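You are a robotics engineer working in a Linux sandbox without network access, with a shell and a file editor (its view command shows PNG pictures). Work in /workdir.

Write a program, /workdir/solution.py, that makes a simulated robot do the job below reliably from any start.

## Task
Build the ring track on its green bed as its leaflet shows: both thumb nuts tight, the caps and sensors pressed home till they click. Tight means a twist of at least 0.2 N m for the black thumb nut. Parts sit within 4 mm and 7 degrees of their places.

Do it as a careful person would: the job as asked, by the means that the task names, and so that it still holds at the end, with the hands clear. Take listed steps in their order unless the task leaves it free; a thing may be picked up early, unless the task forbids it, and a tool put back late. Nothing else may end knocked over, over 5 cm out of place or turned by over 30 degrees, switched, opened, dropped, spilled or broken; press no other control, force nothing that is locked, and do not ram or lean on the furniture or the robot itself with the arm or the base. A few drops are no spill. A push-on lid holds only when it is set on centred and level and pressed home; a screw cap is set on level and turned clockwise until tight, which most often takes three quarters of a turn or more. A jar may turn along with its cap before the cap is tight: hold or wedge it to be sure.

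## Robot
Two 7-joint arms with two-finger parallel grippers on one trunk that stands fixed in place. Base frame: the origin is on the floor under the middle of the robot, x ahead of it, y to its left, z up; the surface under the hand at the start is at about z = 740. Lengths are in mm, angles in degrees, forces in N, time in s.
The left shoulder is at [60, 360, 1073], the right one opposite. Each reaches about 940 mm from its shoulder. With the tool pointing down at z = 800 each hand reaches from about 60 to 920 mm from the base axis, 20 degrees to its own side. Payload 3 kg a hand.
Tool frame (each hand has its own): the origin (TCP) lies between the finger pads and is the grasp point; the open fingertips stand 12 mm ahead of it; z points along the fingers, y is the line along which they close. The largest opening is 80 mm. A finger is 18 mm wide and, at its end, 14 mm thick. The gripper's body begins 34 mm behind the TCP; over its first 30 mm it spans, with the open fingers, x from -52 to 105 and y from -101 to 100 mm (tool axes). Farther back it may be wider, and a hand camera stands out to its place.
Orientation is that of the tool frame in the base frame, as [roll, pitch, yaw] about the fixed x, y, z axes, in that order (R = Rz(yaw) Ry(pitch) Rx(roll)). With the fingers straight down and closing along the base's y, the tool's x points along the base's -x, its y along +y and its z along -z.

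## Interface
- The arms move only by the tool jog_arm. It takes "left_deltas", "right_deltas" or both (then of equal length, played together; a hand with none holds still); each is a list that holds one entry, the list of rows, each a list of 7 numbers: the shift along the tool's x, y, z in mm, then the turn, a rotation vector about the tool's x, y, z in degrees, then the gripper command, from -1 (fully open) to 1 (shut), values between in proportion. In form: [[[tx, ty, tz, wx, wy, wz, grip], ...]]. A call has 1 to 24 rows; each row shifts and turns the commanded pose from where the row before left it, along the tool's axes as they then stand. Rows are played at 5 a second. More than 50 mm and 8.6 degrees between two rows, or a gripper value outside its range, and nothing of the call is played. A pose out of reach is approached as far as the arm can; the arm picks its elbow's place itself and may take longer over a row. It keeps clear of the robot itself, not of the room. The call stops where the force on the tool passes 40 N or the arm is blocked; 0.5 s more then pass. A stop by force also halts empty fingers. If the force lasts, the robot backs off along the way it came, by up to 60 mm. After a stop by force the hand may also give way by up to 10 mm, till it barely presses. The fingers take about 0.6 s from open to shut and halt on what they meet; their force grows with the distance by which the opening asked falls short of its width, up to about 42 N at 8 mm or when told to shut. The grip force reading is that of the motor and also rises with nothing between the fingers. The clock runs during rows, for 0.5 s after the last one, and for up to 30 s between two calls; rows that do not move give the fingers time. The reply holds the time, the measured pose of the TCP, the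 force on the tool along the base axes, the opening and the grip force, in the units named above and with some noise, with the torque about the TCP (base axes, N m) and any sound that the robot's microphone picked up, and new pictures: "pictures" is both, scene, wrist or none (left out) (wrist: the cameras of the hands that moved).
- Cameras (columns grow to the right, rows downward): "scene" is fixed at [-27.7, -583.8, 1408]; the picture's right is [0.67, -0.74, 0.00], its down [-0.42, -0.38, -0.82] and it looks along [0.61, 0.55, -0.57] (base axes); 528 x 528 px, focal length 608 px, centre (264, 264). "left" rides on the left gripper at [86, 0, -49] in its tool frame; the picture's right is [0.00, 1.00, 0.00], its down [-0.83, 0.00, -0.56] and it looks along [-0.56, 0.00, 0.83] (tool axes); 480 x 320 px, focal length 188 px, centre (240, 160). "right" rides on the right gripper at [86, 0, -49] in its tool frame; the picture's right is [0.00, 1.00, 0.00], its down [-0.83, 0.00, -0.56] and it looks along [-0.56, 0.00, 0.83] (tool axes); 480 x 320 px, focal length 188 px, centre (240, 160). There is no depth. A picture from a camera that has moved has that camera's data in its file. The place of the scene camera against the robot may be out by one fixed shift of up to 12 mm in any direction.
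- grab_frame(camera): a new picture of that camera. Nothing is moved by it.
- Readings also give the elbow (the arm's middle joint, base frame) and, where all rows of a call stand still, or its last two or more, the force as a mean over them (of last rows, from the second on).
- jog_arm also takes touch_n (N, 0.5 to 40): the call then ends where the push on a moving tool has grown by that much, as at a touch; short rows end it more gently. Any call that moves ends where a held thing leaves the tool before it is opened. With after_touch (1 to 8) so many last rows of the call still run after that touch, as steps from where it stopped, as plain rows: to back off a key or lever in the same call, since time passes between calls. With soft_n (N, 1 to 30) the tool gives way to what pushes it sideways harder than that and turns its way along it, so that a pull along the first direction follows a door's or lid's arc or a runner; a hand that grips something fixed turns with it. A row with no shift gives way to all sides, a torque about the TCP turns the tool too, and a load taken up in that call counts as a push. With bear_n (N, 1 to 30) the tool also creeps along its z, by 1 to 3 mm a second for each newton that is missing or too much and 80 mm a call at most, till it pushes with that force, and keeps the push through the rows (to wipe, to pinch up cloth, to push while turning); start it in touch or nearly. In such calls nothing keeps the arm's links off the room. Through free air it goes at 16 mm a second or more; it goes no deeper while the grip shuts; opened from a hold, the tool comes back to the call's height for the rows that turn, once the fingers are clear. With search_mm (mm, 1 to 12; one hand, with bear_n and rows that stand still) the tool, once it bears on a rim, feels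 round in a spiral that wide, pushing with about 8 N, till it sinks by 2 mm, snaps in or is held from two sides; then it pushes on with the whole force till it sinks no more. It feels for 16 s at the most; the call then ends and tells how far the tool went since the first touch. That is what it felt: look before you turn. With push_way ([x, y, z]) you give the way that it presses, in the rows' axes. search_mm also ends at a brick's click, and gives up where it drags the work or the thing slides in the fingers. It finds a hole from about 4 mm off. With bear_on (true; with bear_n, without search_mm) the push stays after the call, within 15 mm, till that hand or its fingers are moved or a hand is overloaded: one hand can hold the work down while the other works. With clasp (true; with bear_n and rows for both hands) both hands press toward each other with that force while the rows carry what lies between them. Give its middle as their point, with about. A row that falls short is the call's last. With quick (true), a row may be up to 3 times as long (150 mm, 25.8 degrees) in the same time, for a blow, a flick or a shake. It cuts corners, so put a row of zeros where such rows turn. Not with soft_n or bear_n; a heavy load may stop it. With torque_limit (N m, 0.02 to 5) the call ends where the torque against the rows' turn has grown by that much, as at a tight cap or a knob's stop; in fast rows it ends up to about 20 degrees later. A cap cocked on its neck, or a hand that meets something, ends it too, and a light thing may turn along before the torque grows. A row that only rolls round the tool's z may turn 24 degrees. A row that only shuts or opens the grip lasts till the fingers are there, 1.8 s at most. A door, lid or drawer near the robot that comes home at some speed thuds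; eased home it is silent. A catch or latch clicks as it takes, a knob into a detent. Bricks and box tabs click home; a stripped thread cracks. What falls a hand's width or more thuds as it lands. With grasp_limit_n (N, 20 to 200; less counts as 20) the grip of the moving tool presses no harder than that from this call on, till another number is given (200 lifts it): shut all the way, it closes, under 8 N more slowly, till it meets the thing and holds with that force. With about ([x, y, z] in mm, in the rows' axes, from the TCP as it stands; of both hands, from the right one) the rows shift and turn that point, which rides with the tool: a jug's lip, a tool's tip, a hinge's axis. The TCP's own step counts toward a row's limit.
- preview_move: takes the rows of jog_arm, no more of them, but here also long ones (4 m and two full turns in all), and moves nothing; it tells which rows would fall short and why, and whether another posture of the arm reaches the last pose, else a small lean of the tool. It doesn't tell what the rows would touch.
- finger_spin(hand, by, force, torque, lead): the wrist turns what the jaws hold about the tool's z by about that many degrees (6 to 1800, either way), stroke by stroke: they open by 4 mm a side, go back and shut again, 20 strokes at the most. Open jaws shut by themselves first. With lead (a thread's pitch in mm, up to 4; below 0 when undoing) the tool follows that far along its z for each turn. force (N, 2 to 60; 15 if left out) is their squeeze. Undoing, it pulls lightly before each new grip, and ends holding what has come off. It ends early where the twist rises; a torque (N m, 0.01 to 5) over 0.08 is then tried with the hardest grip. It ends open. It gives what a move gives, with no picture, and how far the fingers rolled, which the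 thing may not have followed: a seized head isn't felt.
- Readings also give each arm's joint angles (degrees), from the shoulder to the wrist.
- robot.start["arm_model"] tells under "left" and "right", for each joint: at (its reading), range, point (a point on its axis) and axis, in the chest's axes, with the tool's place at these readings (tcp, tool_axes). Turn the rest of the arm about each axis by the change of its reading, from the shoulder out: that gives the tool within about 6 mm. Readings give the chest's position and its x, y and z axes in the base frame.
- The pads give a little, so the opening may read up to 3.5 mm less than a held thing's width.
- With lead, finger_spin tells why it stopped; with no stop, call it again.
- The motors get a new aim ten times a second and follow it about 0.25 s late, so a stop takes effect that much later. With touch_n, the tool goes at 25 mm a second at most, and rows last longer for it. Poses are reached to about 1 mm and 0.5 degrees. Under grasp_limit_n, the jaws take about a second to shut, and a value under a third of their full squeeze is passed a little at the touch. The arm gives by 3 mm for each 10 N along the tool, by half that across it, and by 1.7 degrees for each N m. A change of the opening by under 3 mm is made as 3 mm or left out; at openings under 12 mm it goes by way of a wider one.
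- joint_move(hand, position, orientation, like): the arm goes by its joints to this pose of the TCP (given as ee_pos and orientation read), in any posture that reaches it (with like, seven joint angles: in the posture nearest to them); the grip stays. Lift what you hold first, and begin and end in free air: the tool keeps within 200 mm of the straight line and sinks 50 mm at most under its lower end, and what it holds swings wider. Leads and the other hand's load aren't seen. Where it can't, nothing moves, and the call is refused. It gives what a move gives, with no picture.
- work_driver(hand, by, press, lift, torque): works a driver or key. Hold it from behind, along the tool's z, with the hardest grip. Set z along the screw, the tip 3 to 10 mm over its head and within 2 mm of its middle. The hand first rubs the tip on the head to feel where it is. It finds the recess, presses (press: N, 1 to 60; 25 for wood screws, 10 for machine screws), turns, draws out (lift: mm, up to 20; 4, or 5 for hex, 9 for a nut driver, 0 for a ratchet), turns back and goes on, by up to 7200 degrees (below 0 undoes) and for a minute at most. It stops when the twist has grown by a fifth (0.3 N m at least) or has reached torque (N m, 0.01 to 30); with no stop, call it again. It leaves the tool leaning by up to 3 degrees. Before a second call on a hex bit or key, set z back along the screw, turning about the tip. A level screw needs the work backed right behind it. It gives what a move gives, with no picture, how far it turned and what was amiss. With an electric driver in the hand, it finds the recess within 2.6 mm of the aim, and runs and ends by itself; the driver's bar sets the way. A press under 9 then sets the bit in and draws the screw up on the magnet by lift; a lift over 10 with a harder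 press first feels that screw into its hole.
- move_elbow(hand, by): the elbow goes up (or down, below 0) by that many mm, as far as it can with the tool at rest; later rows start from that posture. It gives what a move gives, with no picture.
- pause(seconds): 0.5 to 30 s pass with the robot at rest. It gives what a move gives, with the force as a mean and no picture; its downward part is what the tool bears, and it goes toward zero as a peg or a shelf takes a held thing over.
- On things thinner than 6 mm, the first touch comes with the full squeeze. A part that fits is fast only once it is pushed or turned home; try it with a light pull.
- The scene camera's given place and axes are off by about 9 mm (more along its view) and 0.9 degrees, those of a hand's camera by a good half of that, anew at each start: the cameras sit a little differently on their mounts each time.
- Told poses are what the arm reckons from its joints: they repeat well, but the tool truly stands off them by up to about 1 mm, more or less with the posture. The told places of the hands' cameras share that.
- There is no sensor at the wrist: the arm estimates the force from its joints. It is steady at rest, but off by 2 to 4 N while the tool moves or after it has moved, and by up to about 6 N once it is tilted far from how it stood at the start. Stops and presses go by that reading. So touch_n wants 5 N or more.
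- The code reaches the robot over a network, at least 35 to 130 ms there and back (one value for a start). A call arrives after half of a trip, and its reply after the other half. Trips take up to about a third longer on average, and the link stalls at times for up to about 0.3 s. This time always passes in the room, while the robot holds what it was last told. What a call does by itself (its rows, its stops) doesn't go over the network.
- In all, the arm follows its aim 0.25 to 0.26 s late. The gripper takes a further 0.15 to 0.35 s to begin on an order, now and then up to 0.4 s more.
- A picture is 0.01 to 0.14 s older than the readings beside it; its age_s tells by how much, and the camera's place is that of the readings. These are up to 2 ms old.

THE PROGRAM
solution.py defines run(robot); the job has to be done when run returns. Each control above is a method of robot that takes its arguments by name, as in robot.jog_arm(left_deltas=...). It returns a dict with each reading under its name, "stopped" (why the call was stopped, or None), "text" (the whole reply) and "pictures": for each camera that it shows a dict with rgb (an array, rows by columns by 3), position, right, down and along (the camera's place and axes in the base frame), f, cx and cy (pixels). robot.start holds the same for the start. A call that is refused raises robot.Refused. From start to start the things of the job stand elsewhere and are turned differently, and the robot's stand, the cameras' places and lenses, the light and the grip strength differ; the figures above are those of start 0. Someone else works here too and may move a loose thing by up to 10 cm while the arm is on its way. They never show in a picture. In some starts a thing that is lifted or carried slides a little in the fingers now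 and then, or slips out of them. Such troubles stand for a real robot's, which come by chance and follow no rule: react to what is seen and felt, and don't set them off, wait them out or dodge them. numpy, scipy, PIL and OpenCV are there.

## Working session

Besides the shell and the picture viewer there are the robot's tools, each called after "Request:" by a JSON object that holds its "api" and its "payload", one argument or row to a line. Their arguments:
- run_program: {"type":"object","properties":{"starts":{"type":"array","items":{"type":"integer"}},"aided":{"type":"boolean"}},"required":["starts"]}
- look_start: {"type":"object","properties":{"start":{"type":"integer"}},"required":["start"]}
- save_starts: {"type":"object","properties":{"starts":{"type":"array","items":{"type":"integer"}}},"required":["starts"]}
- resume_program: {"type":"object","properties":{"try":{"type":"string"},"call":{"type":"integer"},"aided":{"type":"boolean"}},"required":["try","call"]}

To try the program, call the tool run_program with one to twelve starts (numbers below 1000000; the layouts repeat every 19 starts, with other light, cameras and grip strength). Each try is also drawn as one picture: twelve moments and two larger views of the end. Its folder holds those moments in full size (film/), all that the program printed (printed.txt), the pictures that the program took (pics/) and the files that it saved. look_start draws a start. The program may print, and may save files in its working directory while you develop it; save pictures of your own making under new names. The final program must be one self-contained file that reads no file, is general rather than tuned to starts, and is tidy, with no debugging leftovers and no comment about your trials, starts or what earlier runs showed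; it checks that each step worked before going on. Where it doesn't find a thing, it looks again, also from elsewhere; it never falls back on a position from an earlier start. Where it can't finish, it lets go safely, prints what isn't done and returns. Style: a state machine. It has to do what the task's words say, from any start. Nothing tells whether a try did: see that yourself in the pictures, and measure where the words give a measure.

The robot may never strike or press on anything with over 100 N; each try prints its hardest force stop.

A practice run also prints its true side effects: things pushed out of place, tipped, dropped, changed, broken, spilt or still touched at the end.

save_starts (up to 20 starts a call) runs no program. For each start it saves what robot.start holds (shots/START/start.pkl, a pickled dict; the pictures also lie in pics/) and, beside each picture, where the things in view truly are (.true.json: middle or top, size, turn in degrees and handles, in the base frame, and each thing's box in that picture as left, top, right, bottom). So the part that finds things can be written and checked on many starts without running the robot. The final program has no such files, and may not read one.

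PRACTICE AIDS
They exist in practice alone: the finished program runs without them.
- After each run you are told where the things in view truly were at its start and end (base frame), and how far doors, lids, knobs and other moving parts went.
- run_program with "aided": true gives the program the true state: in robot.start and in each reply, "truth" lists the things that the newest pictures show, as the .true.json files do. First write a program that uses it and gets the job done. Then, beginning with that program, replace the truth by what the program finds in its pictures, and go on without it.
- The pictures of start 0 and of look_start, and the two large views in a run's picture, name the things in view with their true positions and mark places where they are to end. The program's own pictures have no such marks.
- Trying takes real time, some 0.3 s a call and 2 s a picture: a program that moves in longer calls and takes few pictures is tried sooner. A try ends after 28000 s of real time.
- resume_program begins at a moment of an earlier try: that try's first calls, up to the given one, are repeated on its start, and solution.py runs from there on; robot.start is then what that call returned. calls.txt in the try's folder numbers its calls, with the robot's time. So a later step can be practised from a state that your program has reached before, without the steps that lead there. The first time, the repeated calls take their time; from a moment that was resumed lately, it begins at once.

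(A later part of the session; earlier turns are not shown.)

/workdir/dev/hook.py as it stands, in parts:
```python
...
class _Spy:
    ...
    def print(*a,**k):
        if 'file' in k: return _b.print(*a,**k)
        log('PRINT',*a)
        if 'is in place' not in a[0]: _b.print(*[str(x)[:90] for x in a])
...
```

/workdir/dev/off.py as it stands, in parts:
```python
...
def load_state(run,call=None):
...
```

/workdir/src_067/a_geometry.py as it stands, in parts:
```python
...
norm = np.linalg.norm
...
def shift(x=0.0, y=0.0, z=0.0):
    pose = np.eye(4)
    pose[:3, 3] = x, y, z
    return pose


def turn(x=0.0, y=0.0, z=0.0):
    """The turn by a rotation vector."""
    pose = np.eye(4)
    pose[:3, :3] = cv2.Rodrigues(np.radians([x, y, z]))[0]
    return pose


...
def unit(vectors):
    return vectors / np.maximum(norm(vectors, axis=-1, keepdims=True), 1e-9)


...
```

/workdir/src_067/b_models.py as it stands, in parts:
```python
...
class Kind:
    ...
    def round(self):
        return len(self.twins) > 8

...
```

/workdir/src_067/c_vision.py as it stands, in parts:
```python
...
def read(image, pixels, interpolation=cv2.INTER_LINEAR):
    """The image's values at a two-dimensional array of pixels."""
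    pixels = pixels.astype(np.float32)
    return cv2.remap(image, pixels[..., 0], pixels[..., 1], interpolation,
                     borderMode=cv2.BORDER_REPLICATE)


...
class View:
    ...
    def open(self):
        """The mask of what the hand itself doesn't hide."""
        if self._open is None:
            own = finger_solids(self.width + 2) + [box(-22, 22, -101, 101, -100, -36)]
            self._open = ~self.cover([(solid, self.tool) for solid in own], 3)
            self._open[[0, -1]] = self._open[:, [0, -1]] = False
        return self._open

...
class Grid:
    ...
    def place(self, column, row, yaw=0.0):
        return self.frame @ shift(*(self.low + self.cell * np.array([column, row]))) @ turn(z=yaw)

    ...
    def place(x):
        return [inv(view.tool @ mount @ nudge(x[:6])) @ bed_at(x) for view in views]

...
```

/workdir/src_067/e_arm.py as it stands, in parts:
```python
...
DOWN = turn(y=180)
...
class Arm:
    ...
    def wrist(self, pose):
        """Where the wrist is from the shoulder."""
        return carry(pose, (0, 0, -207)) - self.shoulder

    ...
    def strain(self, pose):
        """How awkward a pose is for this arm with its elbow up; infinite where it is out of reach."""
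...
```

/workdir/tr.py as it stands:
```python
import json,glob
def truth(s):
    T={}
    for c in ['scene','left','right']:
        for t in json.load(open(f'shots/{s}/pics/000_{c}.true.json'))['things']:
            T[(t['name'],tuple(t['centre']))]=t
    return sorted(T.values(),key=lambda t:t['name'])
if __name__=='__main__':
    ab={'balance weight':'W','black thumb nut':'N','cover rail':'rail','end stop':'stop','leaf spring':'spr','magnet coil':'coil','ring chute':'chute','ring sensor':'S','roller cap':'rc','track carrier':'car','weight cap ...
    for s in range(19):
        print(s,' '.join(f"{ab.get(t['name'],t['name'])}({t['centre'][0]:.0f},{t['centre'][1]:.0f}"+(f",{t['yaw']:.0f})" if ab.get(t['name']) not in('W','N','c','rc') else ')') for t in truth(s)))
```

```bash
cd /workdir && sed -n 300,600p src/z_machine.py; cat bd; cat dev/off.py; ls runs | tail; ls runs/*068* 
```

```text
                thing.strayed = False
            if sure > 0.35 and finder.refine(views[-1:], thing.kind, pose, spread, (2, 1.5))[0] > 0.17:
                thing.pose = pose
            elif wary:
                return self.lose(thing)
            moved = wary and self.world.moved(views[-1:])
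            if moved:
                return self.lose(*moved)
            if (angle_between(before[2, :3], thing.pose[2, :3]) > 8 or gap(expected, plan.pick)[1] > 30
                    or self.world.obstacles(thing).clearance(hand_solids(plan.opening), plan.pick) < 0):
                return State.CHOOSE
        del self.tries[self.step, "come down on a part"]
        return State.DRAG if plan.drags else State.GRASP

    def drag(self):
        arm, plan = self.arm, self.plan
        self.attempt("drag a part", 8)
        arm.feel([shift(z=15) @ plan.pick, shift(z=-8) @ plan.pick], 2, touch_n=6)
        arm.bear(7, -UP, 24, (plan.place() - plan.pick)[:3, 3] * (1, 1, 0))
        arm.move(shift(z=40) @ arm.aim)
        plan.thing.pose = self.world.bed @ plan.goal
        return self.lose(plan.thing)

    def grasp(self):
        arm, plan = self.arm, self.plan
        self.attempt("take a part", 30)
        flat = plan.thing.flat
        arm.feel([shift(z=20) @ plan.pick, shift(z=-5 * flat) @ plan.pick], 2 if flat else 4,
                 touch_n=6 if flat else 10)
        if gap(arm.pose, plan.pick)[0] < 5 + 2 * flat:
            arm.open(0)
            if arm.holding and abs(arm.width - plan.width) < 4 + abs(plan.skew) / 5:
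                on_stud = self.step.threaded and norm(self.off_place(plan.thing.pose)[:2]) < 4
                return State.LOOSEN if on_stud and self.final_move else State.LIFT
            arm.open(plan.opening)
        arm.move(shift(z=50) @ arm.aim)
        return self.lose(plan.thing)

    def lift(self):
        """Lift the part; one that is part way on is drawn off the way it goes on."""
        arm, step, by = self.arm, self.step, 35 * UP
        if norm(self.off_place(self.plan.thing.pose)) < 20:
            by = (step.travel + 10) * arm.bed[:3, :3] @ step.way
        arm.move(shift(*by) @ arm.aim)
        return State.CARRY

    def carry(self):
        """Bring the part over its goal; where it has slid too far for that, lay it down."""
        arm, plan = self.arm, self.plan
        unseen = self.measure_grip()[1] < 0.3 and not plan.edge_on
        if plan.thing.face_down:
            return State.TURN_OVER
        if unseen and self.attempt("see the held part", 30) == 0 or not self.grip_suits():
            return self.put_aside()
        self.travel(arm, plan.place(self.hover_height()))
        return State.INSERT if self.final_move else State.SET_DOWN

    def turn_over(self):
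        """Pass the part to the other hand, which takes it from its upper face and lays it down."""
        self.attempt("turn a part over", 6)
        giving, (meeting, taking) = self.plan, self.planner.hand_over(self.plan)
        self.travel(giving.arm, meeting @ giving.grip)
        self.measure_grip()
        taking.thing.pose = giving.arm.pose @ inv(giving.grip)
        self.travel(taking.arm, taking.pick @ shift(z=-70), OPEN)
        if not taking.arm.feel([taking.pick], 2, touch_n=10):
            taking.arm.open(taking.width + 8)
            taking.arm.open(0)
        self.plan, empty = (taking, giving.arm) if taking.arm.holding else (giving, taking.arm)
        self.arm = self.plan.arm
        empty.open(OPEN)
        empty.feel([empty.aim @ shift(z=-70)], 5)
        self.park(empty)
        return self.put_aside()

    def grip_suits(self):
        """Whether the part can go to its goal as it now sits in the fingers."""
        plan, tool = self.plan, self.plan.place()
        if self.final_move and self.step.threaded:
            if norm(plan.grip[:2, 3]) > 1.5 or norm(lean_of(tool)) > 3:
                return False
        obstacles = self.world.obstacles(plan.thing)
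        return (self.arm.strain(tool) < math.inf
                and obstacles.clearance(hand_solids(round(plan.width)), tool) > -1)

    def put_aside(self):
        """Carry the held part to a free spot, to take it anew from there."""
        self.attempt("put a part aside")
        plan = self.planner.lay_down(self.plan)
        if plan:
            self.plan, self.final_move = plan, False
        self.travel(self.arm, self.plan.place(self.hover_height()))
        return State.INSERT if self.final_move else State.SET_DOWN

    def set_down(self):
        arm, plan = self.arm, self.plan
        self.measure_grip()
        arm.feel([plan.place(20), plan.place(-8)], 2, touch_n=6)
        plan.thing.pose = self.world.bed @ plan.goal
        self.let_go()
        return self.lose(plan.thing)

    # --- fitting a part ---

    def aim_at_base(self, view):
        """The tool's pose with the part at its place, by where the picture shows what it sits on."""
        plan, base = self.plan, self.world.named(self.step.base)
        held = Thing(plan.thing.kind, view.tool @ inv(plan.grip))
        expected = self.arm.bed @ inv(self.world.bed) @ base.pose
        finder = self.world.finder([view], base, plan.thing, more=[held])
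        sure, pose = finder.refine([view], base.kind, expected, IN_PLACE, (3, 2, 1.5))
        trusted = sure > 0.45 and gap(pose, expected)[0] < 3
        return pose @ inv(expected) @ plan.place() if trusted else plan.place()

    def insert(self):
        """Line the part up, lower it by feel, and see that it has gone on before letting go."""
        arm, plan, step = self.arm, self.plan, self.step
        self.measure_grip()
        if self.attempt(f"fit the {step.name}") % 3 == 2 or not self.grip_suits():
            return self.put_aside()
        arm.move(plan.place(step.travel + 7))
        seat = self.aim_at_base(self.measure_grip()[0])
        out = arm.bed[:3, :3] @ step.way
        rest = NUT_THREAD if step.threaded else 0

        def height():
            return (arm.pose[:3, 3] - seat[:3, 3]) @ out - rest

        arm.felt_home = False
        arm.feel([shift(*(step.travel + 3) * out) @ seat, shift(*(rest - 3) * out) @ seat], 2, touch_n=6)
        if height() > 3:
            arm.bear(8, -out, min(24, 5 + int(height() / 3)))
        if height() > (1.3 if rest else 3.5):
            arm.bear(10, -out, search_mm=1.5 if rest else 3)
        if step.snaps and height() < 5:
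            self.press_home(step)
        if not arm.felt_home:
            self.measure_grip(0.25 if abs(height()) < 3 else 0.04)
            if norm(self.off_place(arm.pose @ inv(plan.grip))) > rest + np.clip(step.travel - 12, 4.5, 10):
                arm.move(shift(*(self.hover_height() - height()) * out) @ arm.aim)
                return State.CARRY if self.measure_grip()[1] > 0.4 or plan.edge_on else self.put_aside()
        if rest:
            return State.TIGHTEN
        self.let_go()
        return State.PRESS if step.snaps and not arm.felt_home else State.CHECK

    def press_home(self, step):
        """Press ever harder till it clicks; a last short shove goes beyond the force that can be asked.

        Then ease off, so that the arm doesn't spring back with the part still in its fingers."""
        arm, way = self.arm, self.arm.bed[:3, :3] @ step.push
        for force in SNAP_FORCES:
            if not arm.felt_home:
                arm.bear(force, way, 8)
        if not arm.felt_home:
            arm.feel([shift(*2 * way) @ arm.aim], 0.4)
        arm.bear(5, way, 8)

    def press_on(self, step, thing, arms):
        """Press a cap home with the shut fingertips, or a sensor, which they would cock, in a new grip."""
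        thing.pose = self.world.bed @ step.place
        if step.kind.name == "cap":
            plan, opening, depth = self.planner.touch(thing, arms, [UPRIGHT]), 0, 4
        else:
            picker = Picker(thing, arms, self.world.obstacles(thing))
            plan, opening, depth = picker.plan(step.goals, exact=True), 24, 0
        if plan:
            arm = self.use(plan.arm)
            arm.open(opening)
            self.travel(arm, plan.place(40))
            touched = arm.feel([plan.place(25), plan.place(-depth)], 2, touch_n=6)
            arm.open(0)
            if touched or arm.holding:
                self.press_home(step)
            arm.open(opening)
            arm.move(plan.place(50))

    def press(self):
        """A part may slide in the grip before it clicks, or pop out as it is let go."""
        self.press_on(self.step, self.plan.thing, [self.arm])
        return State.CHECK

    def press_again(self):
        """Press on the parts that had clicked in, the latest first, till the popped one clicks again."""
        self.attempt("press a popped part home", 2)
        for step in reversed(self.steps):
            if step.done and step.snaps and self.popped:
                for arm in self.arms:
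                    arm.felt_home = False
                self.press_on(step, self.world.fitted(step), self.arms)
        return State.CHOOSE

    def tighten(self):
        """Run the nut down the whole of its thread, till a fresh twist turns it no farther."""
        arm, thread_left = self.arm, NUT_THREAD
        for torque in NUT_TORQUES:
            stop = arm.spin(by=1800, force=40, torque=torque, lead=NUT_PITCH)
            rolled = arm.reply["fingers rolled"]
            thread_left -= rolled / 360 * NUT_PITCH
            arm.felt_home = "torque asked for" in stop and rolled < 15 and thread_left < 2.5
            if arm.felt_home and thread_left < 0.5:
                break
        self.let_go()
        return State.CHECK

    def loosen(self):
        """Take a nut that didn't go home off its stud again."""
        self.attempt(f"undo the {self.step.name}", 10)
        self.arm.spin(by=-1800, force=40, torque=1, lead=-NUT_PITCH)
        return State.LIFT if self.arm.holding else State.LOOSEN

    def check(self):
        """See that the part sits at its place, with the hand clear."""
        arm, step, thing = self.arm, self.step, self.plan.thing
        views = [arm.look()]
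        arm.move(shift(z=25) @ arm.aim)
        if self.world.obstacles(thing).clearance(hand_solids(60), arm.aim) > 4:
            arm.open(60)
        views.append(arm.look())
        goal = arm.bed @ self.plan.goal
        sure, pose = self.world.finder(views, thing).refine(views, step.kind, goal, SEATED)
        if self.plan.edge_on:
            views = self.look_at([(step.place[0, 3] + aside, -30) for aside in (-60, 80)])
            finder = self.world.finder(views, thing)
            sure_askew, askew = finder.lean(step.kind, pose)
            if sure_askew > finder.refine(views, step.kind, pose, SEATED)[0] + 0.05:
                pose = askew
        thing.pose = self.world.bed @ step.place
        seen_home = sure > 0.35 and np.less(gap(pose, goal), (3.5, 6)).all()
        if not (arm.felt_home if step.snaps or step.threaded else seen_home):
            return self.lose(thing)
        print(f"The {step.name} is in place.")
        self.world.loose.remove(thing)
        self.world.fast.append(thing)
        step.done = True
        for each in self.arms:
            each.felt_home, each.out_of_reach = False, []
        return State.CHOOSE

    # --- trouble, and the end ---

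    def recover(self):
        arm = self.arm
        self.attempt("get past a stop")
        if not self.world:
            return State.FIND_BED
        if not self.world.named("rack"):
            return State.SURVEY
        if arm.opening == 0 and self.plan.thing in self.world.loose:
            arm.open(0)
            if not arm.holding:
                self.plan.thing.pose = arm.pose @ inv(self.plan.grip)
                self.lose(self.plan.thing)
                arm.open(20)
        arm.move(shift(z=20) @ arm.aim)
        return State.CARRY if arm.holding else State.SEARCH if self.lost_at else State.CHOOSE

    def finish(self):
        """Lay down what is still held, take the hand clear of the work, and tell how things stand."""
        arm = self.arm
        with contextlib.suppress(*self.troubles):
            aside = arm.holding and self.planner.lay_down(self.plan)
            if aside:
                self.plan = aside
                self.travel(arm, aside.place(30))
        with contextlib.suppress(*self.troubles):
            if arm.holding:
                arm.feel([shift(z=-200) @ arm.aim], 4, touch_n=6)
                self.let_go()
            if self.world:
                self.look_at([(0, -170)])
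        undone = [step.name for step in self.steps if not step.done]
        undone += ["a cap or sensor that has popped out"] * self.popped
        print("Not done: " + ", ".join(undone) if undone else "The ring track is built.")
        return State.END


def run(robot):
    Builder(robot).run()
#!/bin/bash
# dev build: ./bd [resume=RUN:CALL] [until=left_nut] [drop=0.3] [kinds=nut,cap]
cd /workdir; python build.py dev/hook.py
python - "$@" <<'PY'
import sys
c={}
for a in sys.argv[1:]:
    k,v=a.split('=')
    c[k]={'resume':lambda v:'/workdir/runs/%s/state%s.pkl'%tuple(v.split(':')),'drop':float,'nopress':int,'pop':int,'tilt':int,'flip':int,'kinds':lambda v:v.split(','),'until':lambda v:v.replace('_',' ')}[k](v)
open('solution.py','a').write(f'_CFG.update({c})\n')
PY
import os; os.environ['OMP_NUM_THREADS']='1'; os.environ['OPENBLAS_NUM_THREADS']='1'
import glob,pickle,sys,time,json
for f in sorted(glob.glob('/workdir/src/[a-y]_*.py')): exec(compile(open(f).read(),f,'exec'))
sys.path.insert(0,'/workdir'); os.chdir('/workdir')
from tr import truth
np.set_printoptions(suppress=True,linewidth=170,precision=2)
MOUNT=np.eye(4); MOUNT[:3,:3]=Rotation.from_euler('xyz',[-34.2,0,90],degrees=True).as_matrix(); MOUNT[:3,3]=[86,0,-49]
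def loadview(f,cam):
    p=pickle.load(open(f,'rb')); T=np.eye(4); T[:3,:3]=p['tR']; T[:3,3]=p['tp']; v=View(p,cam,T,p['w']); v.name=f.split('/')[-1][:-4]; v.truth=p.get('truth'); return v
def true_bed(s):
    sp=max([t for t in truth(s%19) if t['name']=='leaf spring'],key=lambda t:t['centre'][0]); return shift(sp['centre'][0]+22,sp['centre'][1]+180,740)@turn(z=-90)
def draw(v,items,sc=3,crop=True,gamma=.75,pad=8,label=None):
    im=(255*(v.rgb[:,:,::-1]/255.)**gamma).astype(np.uint8); im=cv2.resize(im,None,fx=sc,fy=sc,interpolation=cv2.INTER_CUBIC); U=[np.zeros((0,2))]
    for shape,T in items:
        i,u,n,w=v.edge_points(shape,inv(v.pose)@T); U.append(u)
        for q in (u+.5)*sc-.5: cv2.circle(im,tuple((q*16).astype(int)),8,(255,0,255),-1,cv2.LINE_AA,4)
    U=np.vstack(U)
    if crop and len(U):
        a=(np.maximum(U.min(0)-pad,0)*sc).astype(int); b=((U.max(0)+pad)*sc).astype(int); im=im[a[1]:b[1],a[0]:b[0]]
    im=np.ascontiguousarray(im[::-1,::-1]); cv2.putText(im,v.name if label is None else label,(3,12),0,.45,(0,0,255),1)
    return im
def sheet(name,ims,W=1700):
    rows=[];cur=[]
    for im in ims:
        if cur and sum(c.shape[1] for c in cur)+im.shape[1]>W: rows.append(cur);cur=[]
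        cur.append(im[:,:W])
    rows.append(cur); out=[]
    W=max(sum(c.shape[1] for c in r) for r in rows)
    for r in rows:
        h=max(c.shape[0] for c in r); r=np.hstack([cv2.copyMakeBorder(c,0,h-c.shape[0],0,0,0) for c in r]); out.append(cv2.copyMakeBorder(r,0,0,0,W-r.shape[1],0))
    cv2.imwrite(f'/workdir/v/{name}.png',np.vstack(out))
NAMES={'balance weight':'WEIGHT','black thumb nut':'NUT','cover rail':'RAIL','end stop':'STOP','magnet coil':'COIL','ring chute':'CHUTE','track carrier':'CARRIER','weight cap':'CAP','leaf spring':'SPRING','ring sensor':'SENSOR'}
def load006(s,pats=('s?_*','k?0')):
    cal=pickle.load(open('/workdir/dev/cal006.pkl','rb')); cams={k:Camera(cal[s,k][0],cal[s,k][2]) for k in 'lr'}
    fs=[f for p in pats for f in glob.glob(f'/workdir/runs/006_start{s}/{p}.pkl')]
    V=[loadview(f,cams[f.split('/')[-1][1]]) for f in sorted(fs)]
    return V,cal[s,'r'][1]
def rv(run,n):
    f=glob.glob(f'/workdir/runs/*{run}/v{n}.pkl'); f=sorted(f)[-1]; p=pickle.load(open(f,'rb')); return loadview(f,Camera(p['mount'],p['tone']))
def six(T): return np.r_[T[:3,3],turn_of(T)]
class _R: pass
def load_state(run,call=None):
    fs=sorted(glob.glob(f'/workdir/runs/{run}/state*.pkl'),key=lambda f:int(re.findall(r'\d+',f)[-1]))
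    f=[f for f in fs if call is None or int(re.findall(r'\d+',f)[-1])<=call][-1]; st=pickle.load(open(f,'rb'))
    r=_R(); r.start=pickle.load(open('shots/0/start.pkl','rb')); arms=[Arm(r,'left'),Arm(r,'right')]; w=World(st['bed']); steps=leaflet_steps()
    w.fast=[Thing(KINDS[k],T) for k,T in st['fast']]; w.loose=[Thing(KINDS[k],T) for k,T in st['loose']]
    w.clutter=[Thing(fixture('clutter',Shape([block(s[0],s[1],0,22)])),T) for s,T in st['clutter']]
    for i,a in enumerate(arms): a.bed=st['beds'][i]; a.camera=Camera(*st['cams'][i]); a.aim=st['aims'][i]; a.parked=st['parked'][i]
    w.tape=[Thing(KINDS['tape'],w.bed@shift(363,43))]
    for t,f in zip(w.loose,st.get('strayed',[])): t.strayed=f
    for s,d in zip(steps,st['done']): s.done=d
    return w,arms,steps,Planner(w,arms,steps)
067_start244
067_start245
067_start246
068_start247
068_start248
068_start249
068_start250
068_start251
068_start258
068_start261
runs/068_start247:
calls.txt
film
film.png
pics
printed.txt
solution.py

runs/068_start248:
calls.txt
film
film.png
pics
printed.txt
solution.py

runs/068_start249:
calls.txt
film
film.png
pics
printed.txt
solution.py

runs/068_start250:
calls.txt
film
film.png
pics
printed.txt
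solution.py

runs/068_start251:
calls.txt
film
film.png
pics
printed.txt
solution.py

runs/068_start258:
calls.txt
film
film.png
pics
printed.txt
solution.py

runs/068_start261:
calls.txt
film
film.png
pics
printed.txt
solution.py
```

```bash
cd /workdir && cat runs/068_start261/printed.txt; wc -l runs/068_start261/calls.txt; tail -80 runs/068_start261/calls.txt | cut -c1-220; ls runs | python -c "
import sys
for l in sys.stdin:
    l=l.strip()
    try:
        if int(l.split('start')[1].split('_')[0])%19==14: print(l, end=' ')
    except Exception as e: pass
"; cat dev/hook.py
```

```text
The coil is in place.
The left spring is in place.
The right spring is in place.
The left weight is in place.
The right weight is in place.
The left cap is in place.
The right cap is in place.
carry: the right arm was stopped: stopped in row 5 (right hand): the held thing left the tool; the commanded pose is now the measured one
The carrier is in place.
The chute is in place.
The rail is in place.
carry: the left arm was stopped: stopped in row 8 (left hand): the held thing left the tool; the commanded pose is now the measured one
The left nut is in place.
Giving up: too many tries to find a way to take the right nut
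Not done: right nut, stop, left sensor, right sensor
507 runs/068_start261/calls.txt
428 883.1 s jog_arm
429 884.0 s jog_arm
430 889.1 s jog_arm
431 890.5 s jog_arm
432 892.1 s jog_arm
433 895.2 s jog_arm
434 896.0 s jog_arm
435 897.7 s jog_arm
436 898.5 s jog_arm
437 900.2 s jog_arm
438 901.0 s jog_arm
439 906.7 s jog_arm
440 906.9 s preview_move
441 907.0 s preview_move
442 912.4 s jog_arm
443 913.3 s jog_arm
444 914.3 s jog_arm
445 915.1 s jog_arm
446 916.9 s jog_arm
447 917.7 s jog_arm
448 921.2 s jog_arm
449 922.6 s jog_arm
450 924.0 s jog_arm
451 924.9 s jog_arm
452 927.2 s jog_arm
453 928.3 s jog_arm
454 929.7 s jog_arm
455 931.0 s jog_arm
456 935.8 s jog_arm
457 937.0 s joint_move
458 941.0 s jog_arm
459 941.9 s jog_arm
460 943.5 s jog_arm
461 944.3 s jog_arm
462 949.2 s jog_arm
463 953.6 s jog_arm
464 954.5 s jog_arm
465 960.4 s jog_arm
466 960.5 s preview_move
467 960.6 s preview_move
468 966.1 s jog_arm
469 966.9 s jog_arm
470 968.0 s jog_arm
471 968.8 s jog_arm
472 970.5 s jog_arm
473 971.4 s jog_arm
474 974.8 s jog_arm
475 976.3 s jog_arm
476 977.8 s jog_arm
477 978.6 s jog_arm
478 983.5 s jog_arm
479 984.3 s jog_arm
480 985.9 s jog_arm
481 986.8 s jog_arm
482 990.0 s jog_arm
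483 990.9 s jog_arm
484 1057.2 s finger_spin
485 1120.1 s finger_spin
486 1145.3 s finger_spin
487 1157.5 s finger_spin
488 1159.2 s jog_arm
489 1160.0 s jog_arm
490 1161.5 s jog_arm
491 1162.9 s jog_arm
492 1163.7 s jog_arm
493 1198.4 s jog_arm
494 1202.6 s jog_arm
495 1203.5 s jog_arm
496 1205.3 s jog_arm
497 1206.1 s jog_arm
498 1207.5 s jog_arm
499 1208.4 s jog_arm
500 1239.8 s jog_arm
501 1240.6 s jog_arm
502 1242.3 s jog_arm
503 1243.1 s jog_arm
504 1244.5 s jog_arm
505 1245.3 s jog_arm
506 1278.1 s jog_arm
507 1279.0 s jog_arm
018_start109 022_start109 030_start147 033_start147 035_start166 036_start166 038_start166 046_start185 049_start204 056_start204 057_start204 062_start204 062_start223 063_start242 068_start261 

# ---- dev hook
import pickle as _pk, time as _time, os as _os
np.set_printoptions(suppress=True,linewidth=200,precision=1)
_LOG=open('log.txt','w'); _J=open('joints.txt','w'); _N=[0]; _CALLS=[0]
def log(*a): print(*a,file=_LOG,flush=True)
def six(T): return np.r_[T[:3,3],turn_of(T)]
def _extra(r): return [l.replace('the force on the tool changed by as much as was asked','TOUCH').split('; the commanded pose')[0] for l in r['text'].split('\n') if l and not l.startswith(('left_','right_','chest','t:','left joints','right joints','picture','pics/','stops so far')) and '.png' not in l]
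class _Spy:
    def __init__(s,r): s._r=r
    def __getattr__(s,n):
        f=getattr(s._r,n)
        if n in('start','Refused'): return f
        def g(**k):
            _CALLS[0]+=1; r=f(**k); side=k.get('hand') or ('left' if 'left_deltas' in k else 'right')
            if side+'_ee_pos' in r:
                _J.write(' '.join(map(str,[_CALLS[0],int(side=='left'),*r[side+'_ee_pos'],*r[side+'_orientation'],*r[side+'_joint angles']]))+'\n'); _J.flush()
                log(f"   #{_CALLS[0]} {n[:3]} {side[0]} t{r['t']:.0f}",np.array(r[side+'_ee_pos']),'F',np.array(r[side+'_ft_force']),'w',r[side+'_grip_width'],*[f'{a}={b}' for a,b in k.items() if a not in(side+'_deltas','pictures','push_way','hand')],*_extra(r))
            elif 'fall short' in r['text']: log(f'   #{_CALLS[0]}',n,r['text'][:200])
            return r
        return g
_look=Arm.look
def _look2(self):
    v=_look(self); _N[0]+=1; v.name=str(_N[0]); v.truth=self.reply.get('truth'); log('   view',v.name)
    _pk.dump(dict(self.reply['pictures'][self.side],tp=v.tool[:3,3],tR=v.tool[:3,:3],w=v.width,side=self.side,mount=self.camera.mount,tone=self.camera.table_tone,truth=self.reply.get('truth')),open(f'v{_N[0]}.pkl','wb'))
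    return v
Arm.look=_look2
_run=run
def run(robot):
    for c in('left','right'):
        if c not in robot.start['pictures']: robot.start['pictures'][c]=robot.grab_frame(camera=c)['pictures'][c]
    try: _run(_Spy(robot))
    except BaseException:
        import traceback; log(traceback.format_exc()); raise
if 'Builder' in globals():
    import builtins as _b
    def print(*a,**k):
        if 'file' in k: return _b.print(*a,**k)
        log('PRINT',*a)
        if 'is in place' not in a[0]: _b.print(*[str(x)[:90] for x in a])
    def _wrap(cls,name,after):
        f=getattr(cls,name)
        def g(self,*a,**k):
            t=_time.process_time(); r=f(self,*a,**k); after(self,r,_time.process_time()-t,*a); return r
        setattr(cls,name,g)
    _REC=[]
    def _rec(views,kind,pose):
        _REC.extend((v.name,kind.name,pose) for v in views); _pk.dump(_REC,open('rec.pkl','wb'))
    _NM={'weight':'balance weight','nut':'black thumb nut','rail':'cover rail','stop':'end stop','coil':'magnet coil','chute':'ring chute','carrier':'track carrier','cap':'weight cap','spring':'leaf spring','sensor':'ring sensor'}
    def _tr(v,k,held):
        m=carry(v.tool@held,k.shape.middle); t=min([t for t in v.truth or [] if t['name']==_NM[k.name]],key=lambda t:norm(t['centre']-m),default=None)
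        if not t: return ''
        c=carry(inv(v.tool),t['centre']); return f"true {c.round()} tilt {t.get('tilt')} err {(carry(held,k.shape.middle)-c).round()}"
    def _dump(b):
        w=b.world; L=lambda ts:[(t.kind.name,t.pose) for t in ts]
        _pk.dump(dict(bed=w.bed,beds=[a.bed for a in b.arms],cams=[(a.camera.mount,a.camera.table_tone) for a in b.arms],aims=[a.aim for a in b.arms],parked=[a.parked for a in b.arms],arm=b.arms.index(b.arm),fast=L(w.fast),loose=L(w.loose),clutter=[(np.ptp(t.kind.shape.corners,axis=0),t.pose) for t in w.clutter],done=[s.done for s in b.steps],lost=b.lost_at,strayed=[t.strayed for t in w.loose]),open(f'state{_CALLS[0]}.pkl','wb'))
    def _state(n):
        f=getattr(Builder,n)
        def g(self):
            log('STATE',n,self.step and self.step.name,'call',_CALLS[0])
            if n in('choose','search'): _dump(self)
            t=_time.process_time(); r=f(self); t=_time.process_time()-t
            w=self.world; uv=lambda t:carry(inv(w.bed),t.middle).round()
            if n=='choose' and self.step and self.plan and r is not State.SEARCH: p=self.plan; log('plan',p.thing.kind.name,uv(p.thing),'final' if self.final_move else f'ASIDE{" DRAG" if p.drags else ""} to {p.goal[:2,3]}',p.arm.side,f'cost {p.cost:.1f} leans {norm(lean_of(p.pick)):.0f} {norm(lean_of(p.place())):.0f}',p.grip[:3,3],'' if r is State.APPROACH else 'UNREACHABLE',f'{t:.0f}s')
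            if n in('survey','search'): log('found',*[f'{t.kind.name}{uv(t)}'+(f' tilt{angle_between(t.pose[:3,2],UP):.0f}' if n=='search' else '') for t in w.loose[-(15 if n=='survey' else 1):]],'missing',self.missing,'clutter',*[uv(t)[:2] for t in w.clutter if uv(t)[0]<390],f'{t:.0f}s')
            return r
        setattr(Builder,n,g)
    for _s in State:
        if _s.value: _state(_s.value)
    _wrap(Finder,'in_hand',lambda s,r,t,k,h,*a:(log(f'inhand {r[0]:.2f}',six(r[1]@inv(h)),_tr(s.views[0],k,r[1])),_rec(s.views,k,s.views[0].tool@r[1])))
    _wrap(Finder,'follow',lambda s,r,t,k,p,*a:(log(f'follow {k.name} {r[0]:.2f}',six(inv(p)@r[1])),_rec(s.views[-1:],k,r[1])))
    _wrap(Finder,'refine',lambda s,r,t,v,k,p,sp=None,*a:sp not in(None,ON_LEVEL,EDGE_ON,NEAR_SEAT,ASKEW) and (log(f'{"base" if sp==IN_PLACE else "refine"} {k.name} {r[0]:.2f}',six(inv(p)@r[1])),_rec(v[:1],k,r[1])))
    def _aim(s,r,t,v): log('seat',r[:3,3],'shift',r[:3,3]-s.plan.place()[:3,3])
    _wrap(Builder,'aim_at_base',_aim)
    _CFG=dict(resume=None,drop=0,kinds=None)
    _init=Builder.__init__
    def _init2(self,robot):
        if not _CFG['resume']: return _init(self,robot)
        st=_pk.load(open(_CFG['resume'],'rb')); _init(self,robot); w=self.world=World(st['bed']); self.planner=Planner(w,self.arms,self.steps)
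        w.fast=[Thing(KINDS[k],T) for k,T in st['fast']]; w.loose=[Thing(KINDS[k],T) for k,T in st['loose']]
        w.tape=[Thing(KINDS['tape'],w.bed@shift(363,43))]
        for t,f in zip(w.loose,st.get('strayed',[])): t.strayed=f
        w.clutter=[Thing(fixture('clutter',Shape([block(s[0],s[1],0,22)])),T) for s,T in st['clutter']]
        for i,a in enumerate(self.arms): a.bed=st['beds'][i]; a.camera=Camera(*st['cams'][i]); a.aim=st['aims'][i]; a.parked=st['parked'][i]; a.opening=a.width
        self.arm=self.arms[st['arm']]; self.lost_at=st['lost']
        for s,d in zip(self.steps,st['done']): s.done=d
        self.find_bed=lambda: State.SEARCH if self.lost_at else State.CHOOSE
        _CALLS[0]=int(re.search(r'state(\d+)',_CFG['resume'])[1])+2
    _ch=Builder.choose
    Builder.choose=lambda self: State.END if _CFG.get('until') and next(s for s in self.steps if s.name==_CFG['until']).done else _ch(self)
    Builder.__init__=_init2
    _travel=Builder.travel; _DROPPED=set()
    def _travel2(self,arm,goal,opening=None):
        if arm.holding and self.final_move and self.step not in _DROPPED:
            _DROPPED.add(self.step); rng=np.random.default_rng(int(abs(goal[0,3]*1000)))
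            if rng.random()<_CFG['drop'] and (not _CFG['kinds'] or self.step.kind.name in _CFG['kinds']):
                c=self.world.obstacles(self.plan.thing).route(arm,arm.aim,goal,self.plan.loaded_hand); P=arm.path([arm.aim]+c); P=P[:int(rng.integers(0,len(P)))]
                for i in range(0,len(P),24): arm.jog(P[i:i+24])
                log('INJECT drop',self.step.name,carry(inv(arm.bed),arm.aim[:3,3]).round()); arm.open(arm.width+8); arm.open(0); raise Blocked('injected drop')
        return _travel(self,arm,goal,opening)
    Builder.travel=_travel2
    _bear=Arm.bear
    def _bear2(self,*a,**k):
        r=_bear(self,*a,**k)
        if _CFG.get('tilt'):
            T=self.robot._r.grab_frame(camera=self.side).get('truth') or []; _CALLS[0]+=1
            log('   TILT',[(t['name'][-6:],t['centre'],t.get('tilt')) for t in T if t['name'] in('cover rail','ring sensor') and t['centre'][2]>800])
        return r
    Arm.bear=_bear2
    _ph=Builder.press_home
    import sys as _sys
    def _ph2(s,step):
        ins=_sys._getframe(1).f_code.co_name=='insert' and s.tries[s.step,f'fit the {s.step.name}']<2
        if _CFG.get('nopress') and ins: return
        if _CFG.get('pop') and ins and step.kind.name=='sensor': s.arm.felt_home=True; return
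        _ph(s,step)
        if _CFG.get('pop') and ins:
            for i in range(30):
                if not s.arm.felt_home: break
                s.arm.jog([shift(z=.5)@s.arm.aim])
            log('INJECT pop',not s.arm.felt_home); s.arm.bear(3,-UP,6)
            if step.name.startswith('left'): s.arm.felt_home=True
    Builder.press_home=_ph2

    _sv=Builder.survey
    def _sv2(s):
        r=_sv(s)
        if _CFG.get('flip') in (1,2):
            for t in s.world.stock(KINDS['sensor'])+s.world.stock(KINDS['cap']): m=shift(*t.kind.shape.middle); t.pose=t.pose@m@OVER@inv(m); log('INJECT flip',t.middle,t.pose[:3,2])
        return r
    Builder.survey=_sv2
    _rv=Finder.rivals; _BLIND=[True]
    def _rv2(s,t,p,sp):
        if _CFG.get('flip')==2 and t.kind.name=='sensor' and _BLIND[0] and not t.strayed: return []
        return _rv(s,t,p,sp)
    Finder.rivals=_rv2
    _ins=Builder.insert
    def _ins2(s):
        if s.step.kind.name=='sensor': _BLIND[0]=False
        return _ins(s)
    Builder.insert=_ins2
    _ch3=Builder.choose; _TURN={}
    def _choose3(s):
        st=s.step
        if _CFG.get('flip')==3 and st and st.name in('left cap','left sensor'):
            k=st.kind; n=_TURN.setdefault(k.name,dict(n=0,at=None,done=False)); stock=s.world.stock(k)
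            if not n['done'] and len(stock)==2 and n['n']<8:
                t=stock[0] if n['at'] is None else min(stock,key=lambda t:norm(t.middle-n['at'])); up=t.pose[2,2]
                if up<-.8 or n.get('way') is OVER and norm(t.middle-n['at'])<12 and s.world.table+3>t.corners[:,2].min() and abs(up)>.8:
                    n['done']=True; log('INJECT over reached',k.name,up)
                    if len(stock)==2: s.planner.parts_for=lambda step,f=s.planner.parts_for,t=t:[x for x in f(step) if x.pose[2,2]<-.8] or f(step)
                else:
                    way=ON_SIDE if up>.8 else OVER; pk=Picker(t,s.arms,s.world.obstacles(t)); n['n']+=1
                    plan=next(filter(None,(pk.plan(s.planner.goals_on(t,spot,way,outlook=False)) for spot in s.world.free_spots(t))),None)
                    if plan:
                        s.plan,s.final_move=plan,False; s.use(plan.arm); n['at']=carry(s.world.bed@plan.goal,k.shape.middle); n['way']=way; log('INJECT turn',k.name,up)
                        return State.APPROACH if s.within_reach(plan) else State.CHOOSE
        return _ch3(s)
    Builder.choose=_choose3
```

```bash
cd /workdir && for r in 062_start223 063_start242 057_start204 062_start204; do echo $r $(ls runs/$r | grep -c state); done; grep -n "^plan\|PRINT" runs/062_start223/log.txt | cut -c1-200 | tail -40; tail -20 runs/068_start261/calls.txt; ls runs/068_start261/pics | tail -12
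```

```text
062_start223 30
063_start242 0
057_start204 33
062_start204 28
83:plan sensor [ 88. 140.   8.] ASIDE to [  84.3 -188.2] right cost 22.2 leans 30 30 [-8.6 -0.  30. ]  17s
126:plan cap [-18.  75.   6.] ASIDE to [-170.   10.] left cost 27.0 leans 30 30 [ 6.  -0.  20.1]  4s
169:plan sensor [-135.   95.    8.] ASIDE to [-145.7 -188.2] left cost 14.9 leans 20 10 [-7.   4.  16.5]  5s
210:plan coil [ 307. -144.   20.] final right cost 3.5 leans 0 0 [-0.  0. 37.]  0s
256:PRINT The coil is in place.
258:plan spring [180. -23.  40.] final right cost 2.9 leans 3 12 [ 0. -0. 59.]  0s
313:PRINT The left spring is in place.
315:plan spring [177. -71.  40.] final right cost 0.6 leans 1 12 [-0.  0. 59.]  0s
367:PRINT The right spring is in place.
370:plan weight [   0. -127.    9.] final left cost 6.7 leans 0 0 [ 0.  0. 16.]  2s
418:PRINT The left weight is in place.
421:plan weight [ 122. -111.    9.] final right cost 6.2 leans 10 10 [ 0.  0. 16.]  1s
466:PRINT The right weight is in place.
469:plan cap [-170.    9.    6.] final left cost 4.7 leans 0 0 [ 0.   0.  13.5]  0s
513:PRINT The left cap is in place.
516:plan cap [343. -40.   6.] final right cost 4.9 leans 0 0 [-0.   0.  13.5]  0s
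561:PRINT The right cap is in place.
563:plan carrier [ -98. -127.   27.] final right cost 4.2 leans 0 0 [-0.  0. 27.]  0s
610:PRINT The carrier is in place.
613:plan chute [-250.  -85.   10.] final left cost 6.0 leans 0 0 [-45.    0.   13.4]  0s
629:PRINT lift: the left arm was stopped: stopped in row 4 (left hand): the held thing left the tool; the commanded pose is now the measured one
647:plan chute [-248.  -87.   10.] final left cost 5.5 leans 0 0 [-45.   -0.   13.5]  0s
693:PRINT The chute is in place.
695:plan rail [-316.  -17.    4.] final left cost 9.5 leans 10 10 [-30.    0.   14.8]  0s
742:PRINT The rail is in place.
745:plan nut [344.  30.   9.] ASIDE to [ -40. -170.] right cost 4.6 leans 0 0 [-0. -0. 14.]  1s
787:plan nut [ -39. -168.    9.] final left cost 8.1 leans 0 0 [-0.  0. 14.]  0s
836:PRINT The left nut is in place.
839:plan nut [289.  49.   9.] final right cost 9.8 leans 0 0 [ 0.  0. 14.]  0s
888:PRINT The right nut is in place.
890:plan stop [225.  60.   7.] ASIDE to [300.  10.] right cost 5.0 leans 0 0 [ 0.   0.  13.5]  2s
931:plan stop [301.  11.   7.] final right cost 4.0 leans 0 0 [ 0.   0.  13.5]  0s
976:PRINT The stop is in place.
979:plan sensor [  73. -179.    8.] final left cost 15.3 leans 30 60 [ 8.6 -0.  24. ]  1s
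1024:PRINT The left sensor is in place.
1029:plan sensor [-161. -182.    8.] ASIDE to [-160.  -163.5] left cost 10.0 leans 0 0 [-5.5  0.  10. ]  8s
1071:plan sensor [-159. -179.    8.] final right cost 19.0 leans 30 60 [ 8.6 -0.  24. ]  0s
1118:PRINT The right sensor is in place.
1126:PRINT The ring track is built.
488 1159.2 s jog_arm
489 1160.0 s jog_arm
490 1161.5 s jog_arm
491 1162.9 s jog_arm
492 1163.7 s jog_arm
493 1198.4 s jog_arm
494 1202.6 s jog_arm
495 1203.5 s jog_arm
496 1205.3 s jog_arm
497 1206.1 s jog_arm
498 1207.5 s jog_arm
499 1208.4 s jog_arm
500 1239.8 s jog_arm
501 1240.6 s jog_arm
502 1242.3 s jog_arm
503 1243.1 s jog_arm
504 1244.5 s jog_arm
505 1245.3 s jog_arm
506 1278.1 s jog_arm
507 1279.0 s jog_arm
553_right.json
553_right.png
555_right.json
555_right.png
557_right.json
557_right.png
559_right.json
559_right.png
561_right.json
561_right.png
564_right.json
564_right.png
```

```bash
cd /workdir && sed -n 836,890p runs/062_start223/log.txt | cut -c1-220; cat > /tmp/d1.py <<'E'
exec(open('/workdir/dev/off.py').read())
import re
L=open('runs/062_start223/log.txt').read()
c=int(re.findall(r'STATE choose right nut call (\d+)',L)[0]); print(c)
w,arms,steps,pl=load_state('062_start223',c)
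st=steps[11]
print('bed',w.bed[:3,3],[a.shoulder for a in arms],[ (a.upper_arm,a.forearm) for a in arms])
for a in arms:
  for s in steps[10:12]:
    T=a.bed@s.place@shift(z=14)@DOWN
    wr=a.wrist(T); j=wr-88*unit(wr*(1,1,0)); print(a.side,s.name,T[:3,3],norm(j),[round(a.strain(T@turn(z=y)),1) for y in range(0,360,30)])
t=time.time(); p=pl.place(st); print(p and p.cost,time.time()-t)
E
python /tmp/d1.py; python - <<'E'
import json,glob
for n in (1,2,3):
    fs=sorted(glob.glob('/workdir/runs/068_start261/pics/*.json'))
print(len(fs)); print(open(fs[-1]).read()[:600])
E
```

```text
PRINT The left nut is in place.
STATE choose right nut call 449
   #450 jog l t1045 [ 300.2  430.3 1029. ] F [ 1.6 -0.7  0.4] w 60.4
plan nut [289.  49.   9.] final right cost 9.8 leans 0 0 [ 0.  0. 14.]  0s
STATE approach right nut call 452
   #453 jog r t1050 [ 793.9 -299.4  828.5] F [ 0.5 -0.3 -0.6] w 39.9
   #454 jog r t1051 [ 794.  -299.2  829. ] F [ 0.6 -0.4 -0.5] w 39.9
   #455 jog r t1052 [ 793.9 -299.2  828.9] F [ 0.6 -0.4 -0.4] w 39.9
   view 146
follow nut 0.77 [ 0.4 -1.  -0.  -0.   0.  -0.5]
   #456 jog r t1054 [ 792.4 -300.3  784.4] F [ 0.2  1.2 -1.1] w 39.9
   #457 jog r t1055 [ 792.6 -300.3  784.6] F [ 0.5  1.1 -0.7] w 39.9
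   view 147
follow nut 0.79 [ 0.2  0.2 -0.1 -0.   0.   0.7]
STATE grasp right nut call 457
   #458 jog r t1058 [ 792.5 -299.7  754.4] F [ 0.8  0.5 -0.4] w 39.9 touch_n=10
   #459 jog r t1059 [ 792.5 -299.6  754.5] F [ 0.9  0.4 -0.2] w 24.3
STATE lift right nut call 459
   #460 jog r t1061 [ 792.4 -299.7  789.9] F [ 0.2  0.6 -0.8] w 24.3
STATE carry right nut call 460
   #461 jog r t1062 [ 792.4 -299.7  789.8] F [ 0.2  0.5 -0.9] w 24.3
   view 148
inhand 0.83 [-0.1 -0.1  0.2  0.   1.1 -0. ] true [-2.  1.  6.] tilt 0 err [ 2. -1. -0.]
   #462 jog r t1067 [753.  -55.4 904.9] F [ 0.3  0.7 -0.2] w 24.3
STATE insert right nut call 462
   #463 jog r t1067 [753.  -55.4 905. ] F [ 0.4  0.9 -0.1] w 24.3
   view 149
inhand 0.56 [-0.1 -0.1  0.1 -0.   0.4 -0. ] true [-2.  1.  6.] tilt 1 err [ 2. -1. -1.]
   #464 jog r t1069 [753.8 -54.8 892. ] F [ 0.9  0.8 -0.4] w 24.3
   #465 jog r t1070 [753.8 -54.7 892.2] F [ 1.   0.8 -0.3] w 24.3
   view 150
inhand 0.55 [ 0.1  0.2 -0.1 -0.  -0.3  0. ] true [-1.  0.  5.] tilt 1 err [ 1. -0.  0.]
base rail 0.82 [ 1.1 -0.7 -0.1 -0.  -0.   0.3]
seat [753.5 -55.9 876.1] shift [-0.5 -1.1 -0. ]
   #466 jog r t1073 [753.2 -55.6 884.3] F [0.6 2.2 0.8] w 24.3 touch_n=6 stopped in row 11 (right hand): TOUCH
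   #467 jog r t1074 [753.2 -55.6 884.3] F [0.7 2.  0.5] w 24.3
   view 151
inhand 0.50 [-0.1 -0.1  0.2 -0.   0.5  0. ] true [-2.  1.  5.] tilt 0 err [ 2. -1.  0.]
STATE tighten right nut call 467
   #468 fin r t1140 [752.8 -55.6 881.9] F [ 0.7  0.3 -1.4] w 38.4 by=1800 force=40 torque=0.33 lead=1.25 fingers rolled: 1010.0 strokes: 7
   #469 fin r t1204 [753.  -54.7 880.6] F [ 1.1  0.6 -0.3] w 38.4 by=1800 force=40 torque=0.33 lead=1.25 fingers rolled: 890.0 strokes: 6
   #470 fin r t1239 [752.9 -55.  881.8] F [ 0.2  0.9 -0.6] w 37.6 by=1800 force=40 torque=0.33 lead=1.25 fingers rolled: 234.0 strokes: 4 stopped: the twist at the wrist rose to the torque asked for
   #471 fin r t1251 [752.9 -55.6 882.9] F [ 0.7  0.4 -0.3] w 38.8 by=1800 force=40 torque=0.33 lead=1.25 fingers rolled: 2.0 strokes: 2 stopped: the twist at the wrist rose to the torque asked for
   #472 jog r t1253 [752.7 -55.8 922.8] F [-0.6  0.6 -1.4] w 38.8
STATE check right nut call 472
   #473 jog r t1254 [752.7 -55.7 922.9] F [-0.7  0.7 -1.4] w 38.8
   view 152
   #474 jog r t1255 [752.6 -55.7 948. ] F [0.7 0.7 0.4] w 38.8
   #475 jog r t1256 [752.6 -55.7 948. ] F [0.7 0.7 0.4] w 60.0
   #476 jog r t1257 [752.6 -55.7 948. ] F [0.8 0.8 0.5] w 60.0
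   view 153
refine nut 0.71 [-0.4  0.3 -0.7 -0.2  0.1 -0. ]
PRINT The right nut is in place.
STATE choose stop call 476
plan stop [225.  60.   7.] ASIDE to [300.  10.] right cost 5.0 leans 0 0 [ 0.   0.  13.5]  2s
449
bed [744.15  -9.81 740.87] [array([  59.9,  360. , 1073.1]), array([  59.9, -360. , 1073.1])] [(np.float64(326.62163124937086), np.float64(392.7797347114537)), (np.float64(326.56879826462296), np.float64(392.7208041344385))]
left left nut [754.11  18.21 876.47] 685.8676844327301 [np.float64(2.7), np.float64(2.7), np.float64(2.8), np.float64(3.2), np.float64(4.0), inf, inf, np.float64(3.8), np.float64(3.1), np.float64(2.8), np.float64(2.7), np.float64(2.7)]
left right nut [754.21 -53.79 876.47] 720.3418151152938 [inf, inf, inf, inf, inf, inf, inf, inf, inf, inf, inf, inf]
right left nut [753.83  17.08 875.98] 701.8370500234105 [inf, inf, inf, inf, inf, inf, inf, inf, inf, inf, inf, inf]
right right nut [754.   -54.92 875.98] 670.2592877082418 [inf, inf, np.float64(3.0), np.float64(2.1), np.float64(1.7), np.float64(1.6), np.float64(1.6), np.float64(1.6), np.float64(1.6), np.float64(1.7), np.float64(1.9), np.float64(2.5)]
9.782460593350965 0.12154197692871094
162
{"position": [518.2, -11.4, 973.3], "right": [0.0019, 1.0, 0.001], "down": [0.8279, -0.0021, 0.5609], "along": [0.5609, -0.0003, -0.8279], "f": 187.7, "cx": 240.0, "cy": 160.0, "age_s": 0.043}
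```

```bash
cd /workdir && ./bd && tail -2 solution.py
```

```text
2511 lines
    Builder.choose=_choose3
_CFG.update({})
```

Request:
{"api": "run_program", "payload": {
  "starts": [261],
  "aided": true
}}

```text
start 261: the program ran to its end; ended at 1651 s after 638 calls; force stops 0; side effects: none; picture: runs/069_start261/film.png
truly, at the start (base frame, mm): leaf spring middle [674.0, -186.0, 780.0], turned -90.0 degrees; leaf spring middle [722.0, -190.0, 780.0], turned -90.0 degrees; magnet coil middle [601.0, -317.0, 760.0], turned 91.0 degrees; balance weight middle [617.0, -11.0, 749.0], turned 140.0 degrees; balance weight middle [633.0, -131.0, 749.0], turned -119.0 degrees; track carrier middle [617.0, 88.0, 768.0], turned 38.0 degrees; ring chute middle [658.0, 241.0, 750.0], turned 2.0 degrees; cover rail middle [727.0, 307.0, 744.0], turned -1.0 degrees; end stop middle [806.0, -233.0, 747.0], turned 9.0 degrees; weight cap middle [819.0, 9.0, 746.0], turned -41.0 degrees; weight cap middle [704.0, -352.0, 746.0], turned 96.0 degrees; black thumb nut middle [775.0, -353.0, 749.0], turned 100.0 degrees; black thumb nut middle [794.0, -298.0, 749.0], turned 35.0 degrees; ring sensor middle [885.0, -98.0, 748.0], turned 40.0 degrees; ring sensor middle [840.0, 126.0, 748.0], turned -89.0 degrees; bending roller middle [609.0, -427.0, 747.0], turned -90.0 degrees
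truly, at the end (base frame, mm): leaf spring middle [744.0, -63.0, 797.0], turned -90.0 degrees; leaf spring middle [744.0, 43.0, 797.0], turned -90.0 degrees; magnet coil middle [744.0, -10.0, 780.0], turned 180.0 degrees; balance weight middle [744.0, 84.0, 769.0], turned -130.0 degrees; balance weight middle [744.0, -104.0, 769.0], turned -162.0 degrees; track carrier middle [745.0, -18.0, 843.0], turned -90.0 degrees; ring chute middle [745.0, -21.0, 854.0], turned -90.0 degrees; cover rail middle [745.0, -11.0, 858.0], turned -90.0 degrees; end stop middle [744.0, -118.0, 860.0], turned -89.0 degrees; weight cap middle [744.0, -104.0, 786.0], turned 6.0 degrees; weight cap middle [744.0, 84.0, 786.0], turned 67.0 degrees; black thumb nut middle [755.0, 18.0, 871.0], turned 121.0 degrees; black thumb nut middle [755.0, -54.0, 871.0], turned 20.0 degrees; ring sensor middle [737.0, -90.0, 871.0], turned -87.0 degrees; ring sensor middle [738.0, 67.0, 871.0], turned -109.0 degrees; ring track leaflet middle [1006.0, -10.0, 873.0], turned -90.0 degrees
lift: the right arm was stopped: stopped in row 4 (right hand): the held thing left the to
The ring track is built.
```

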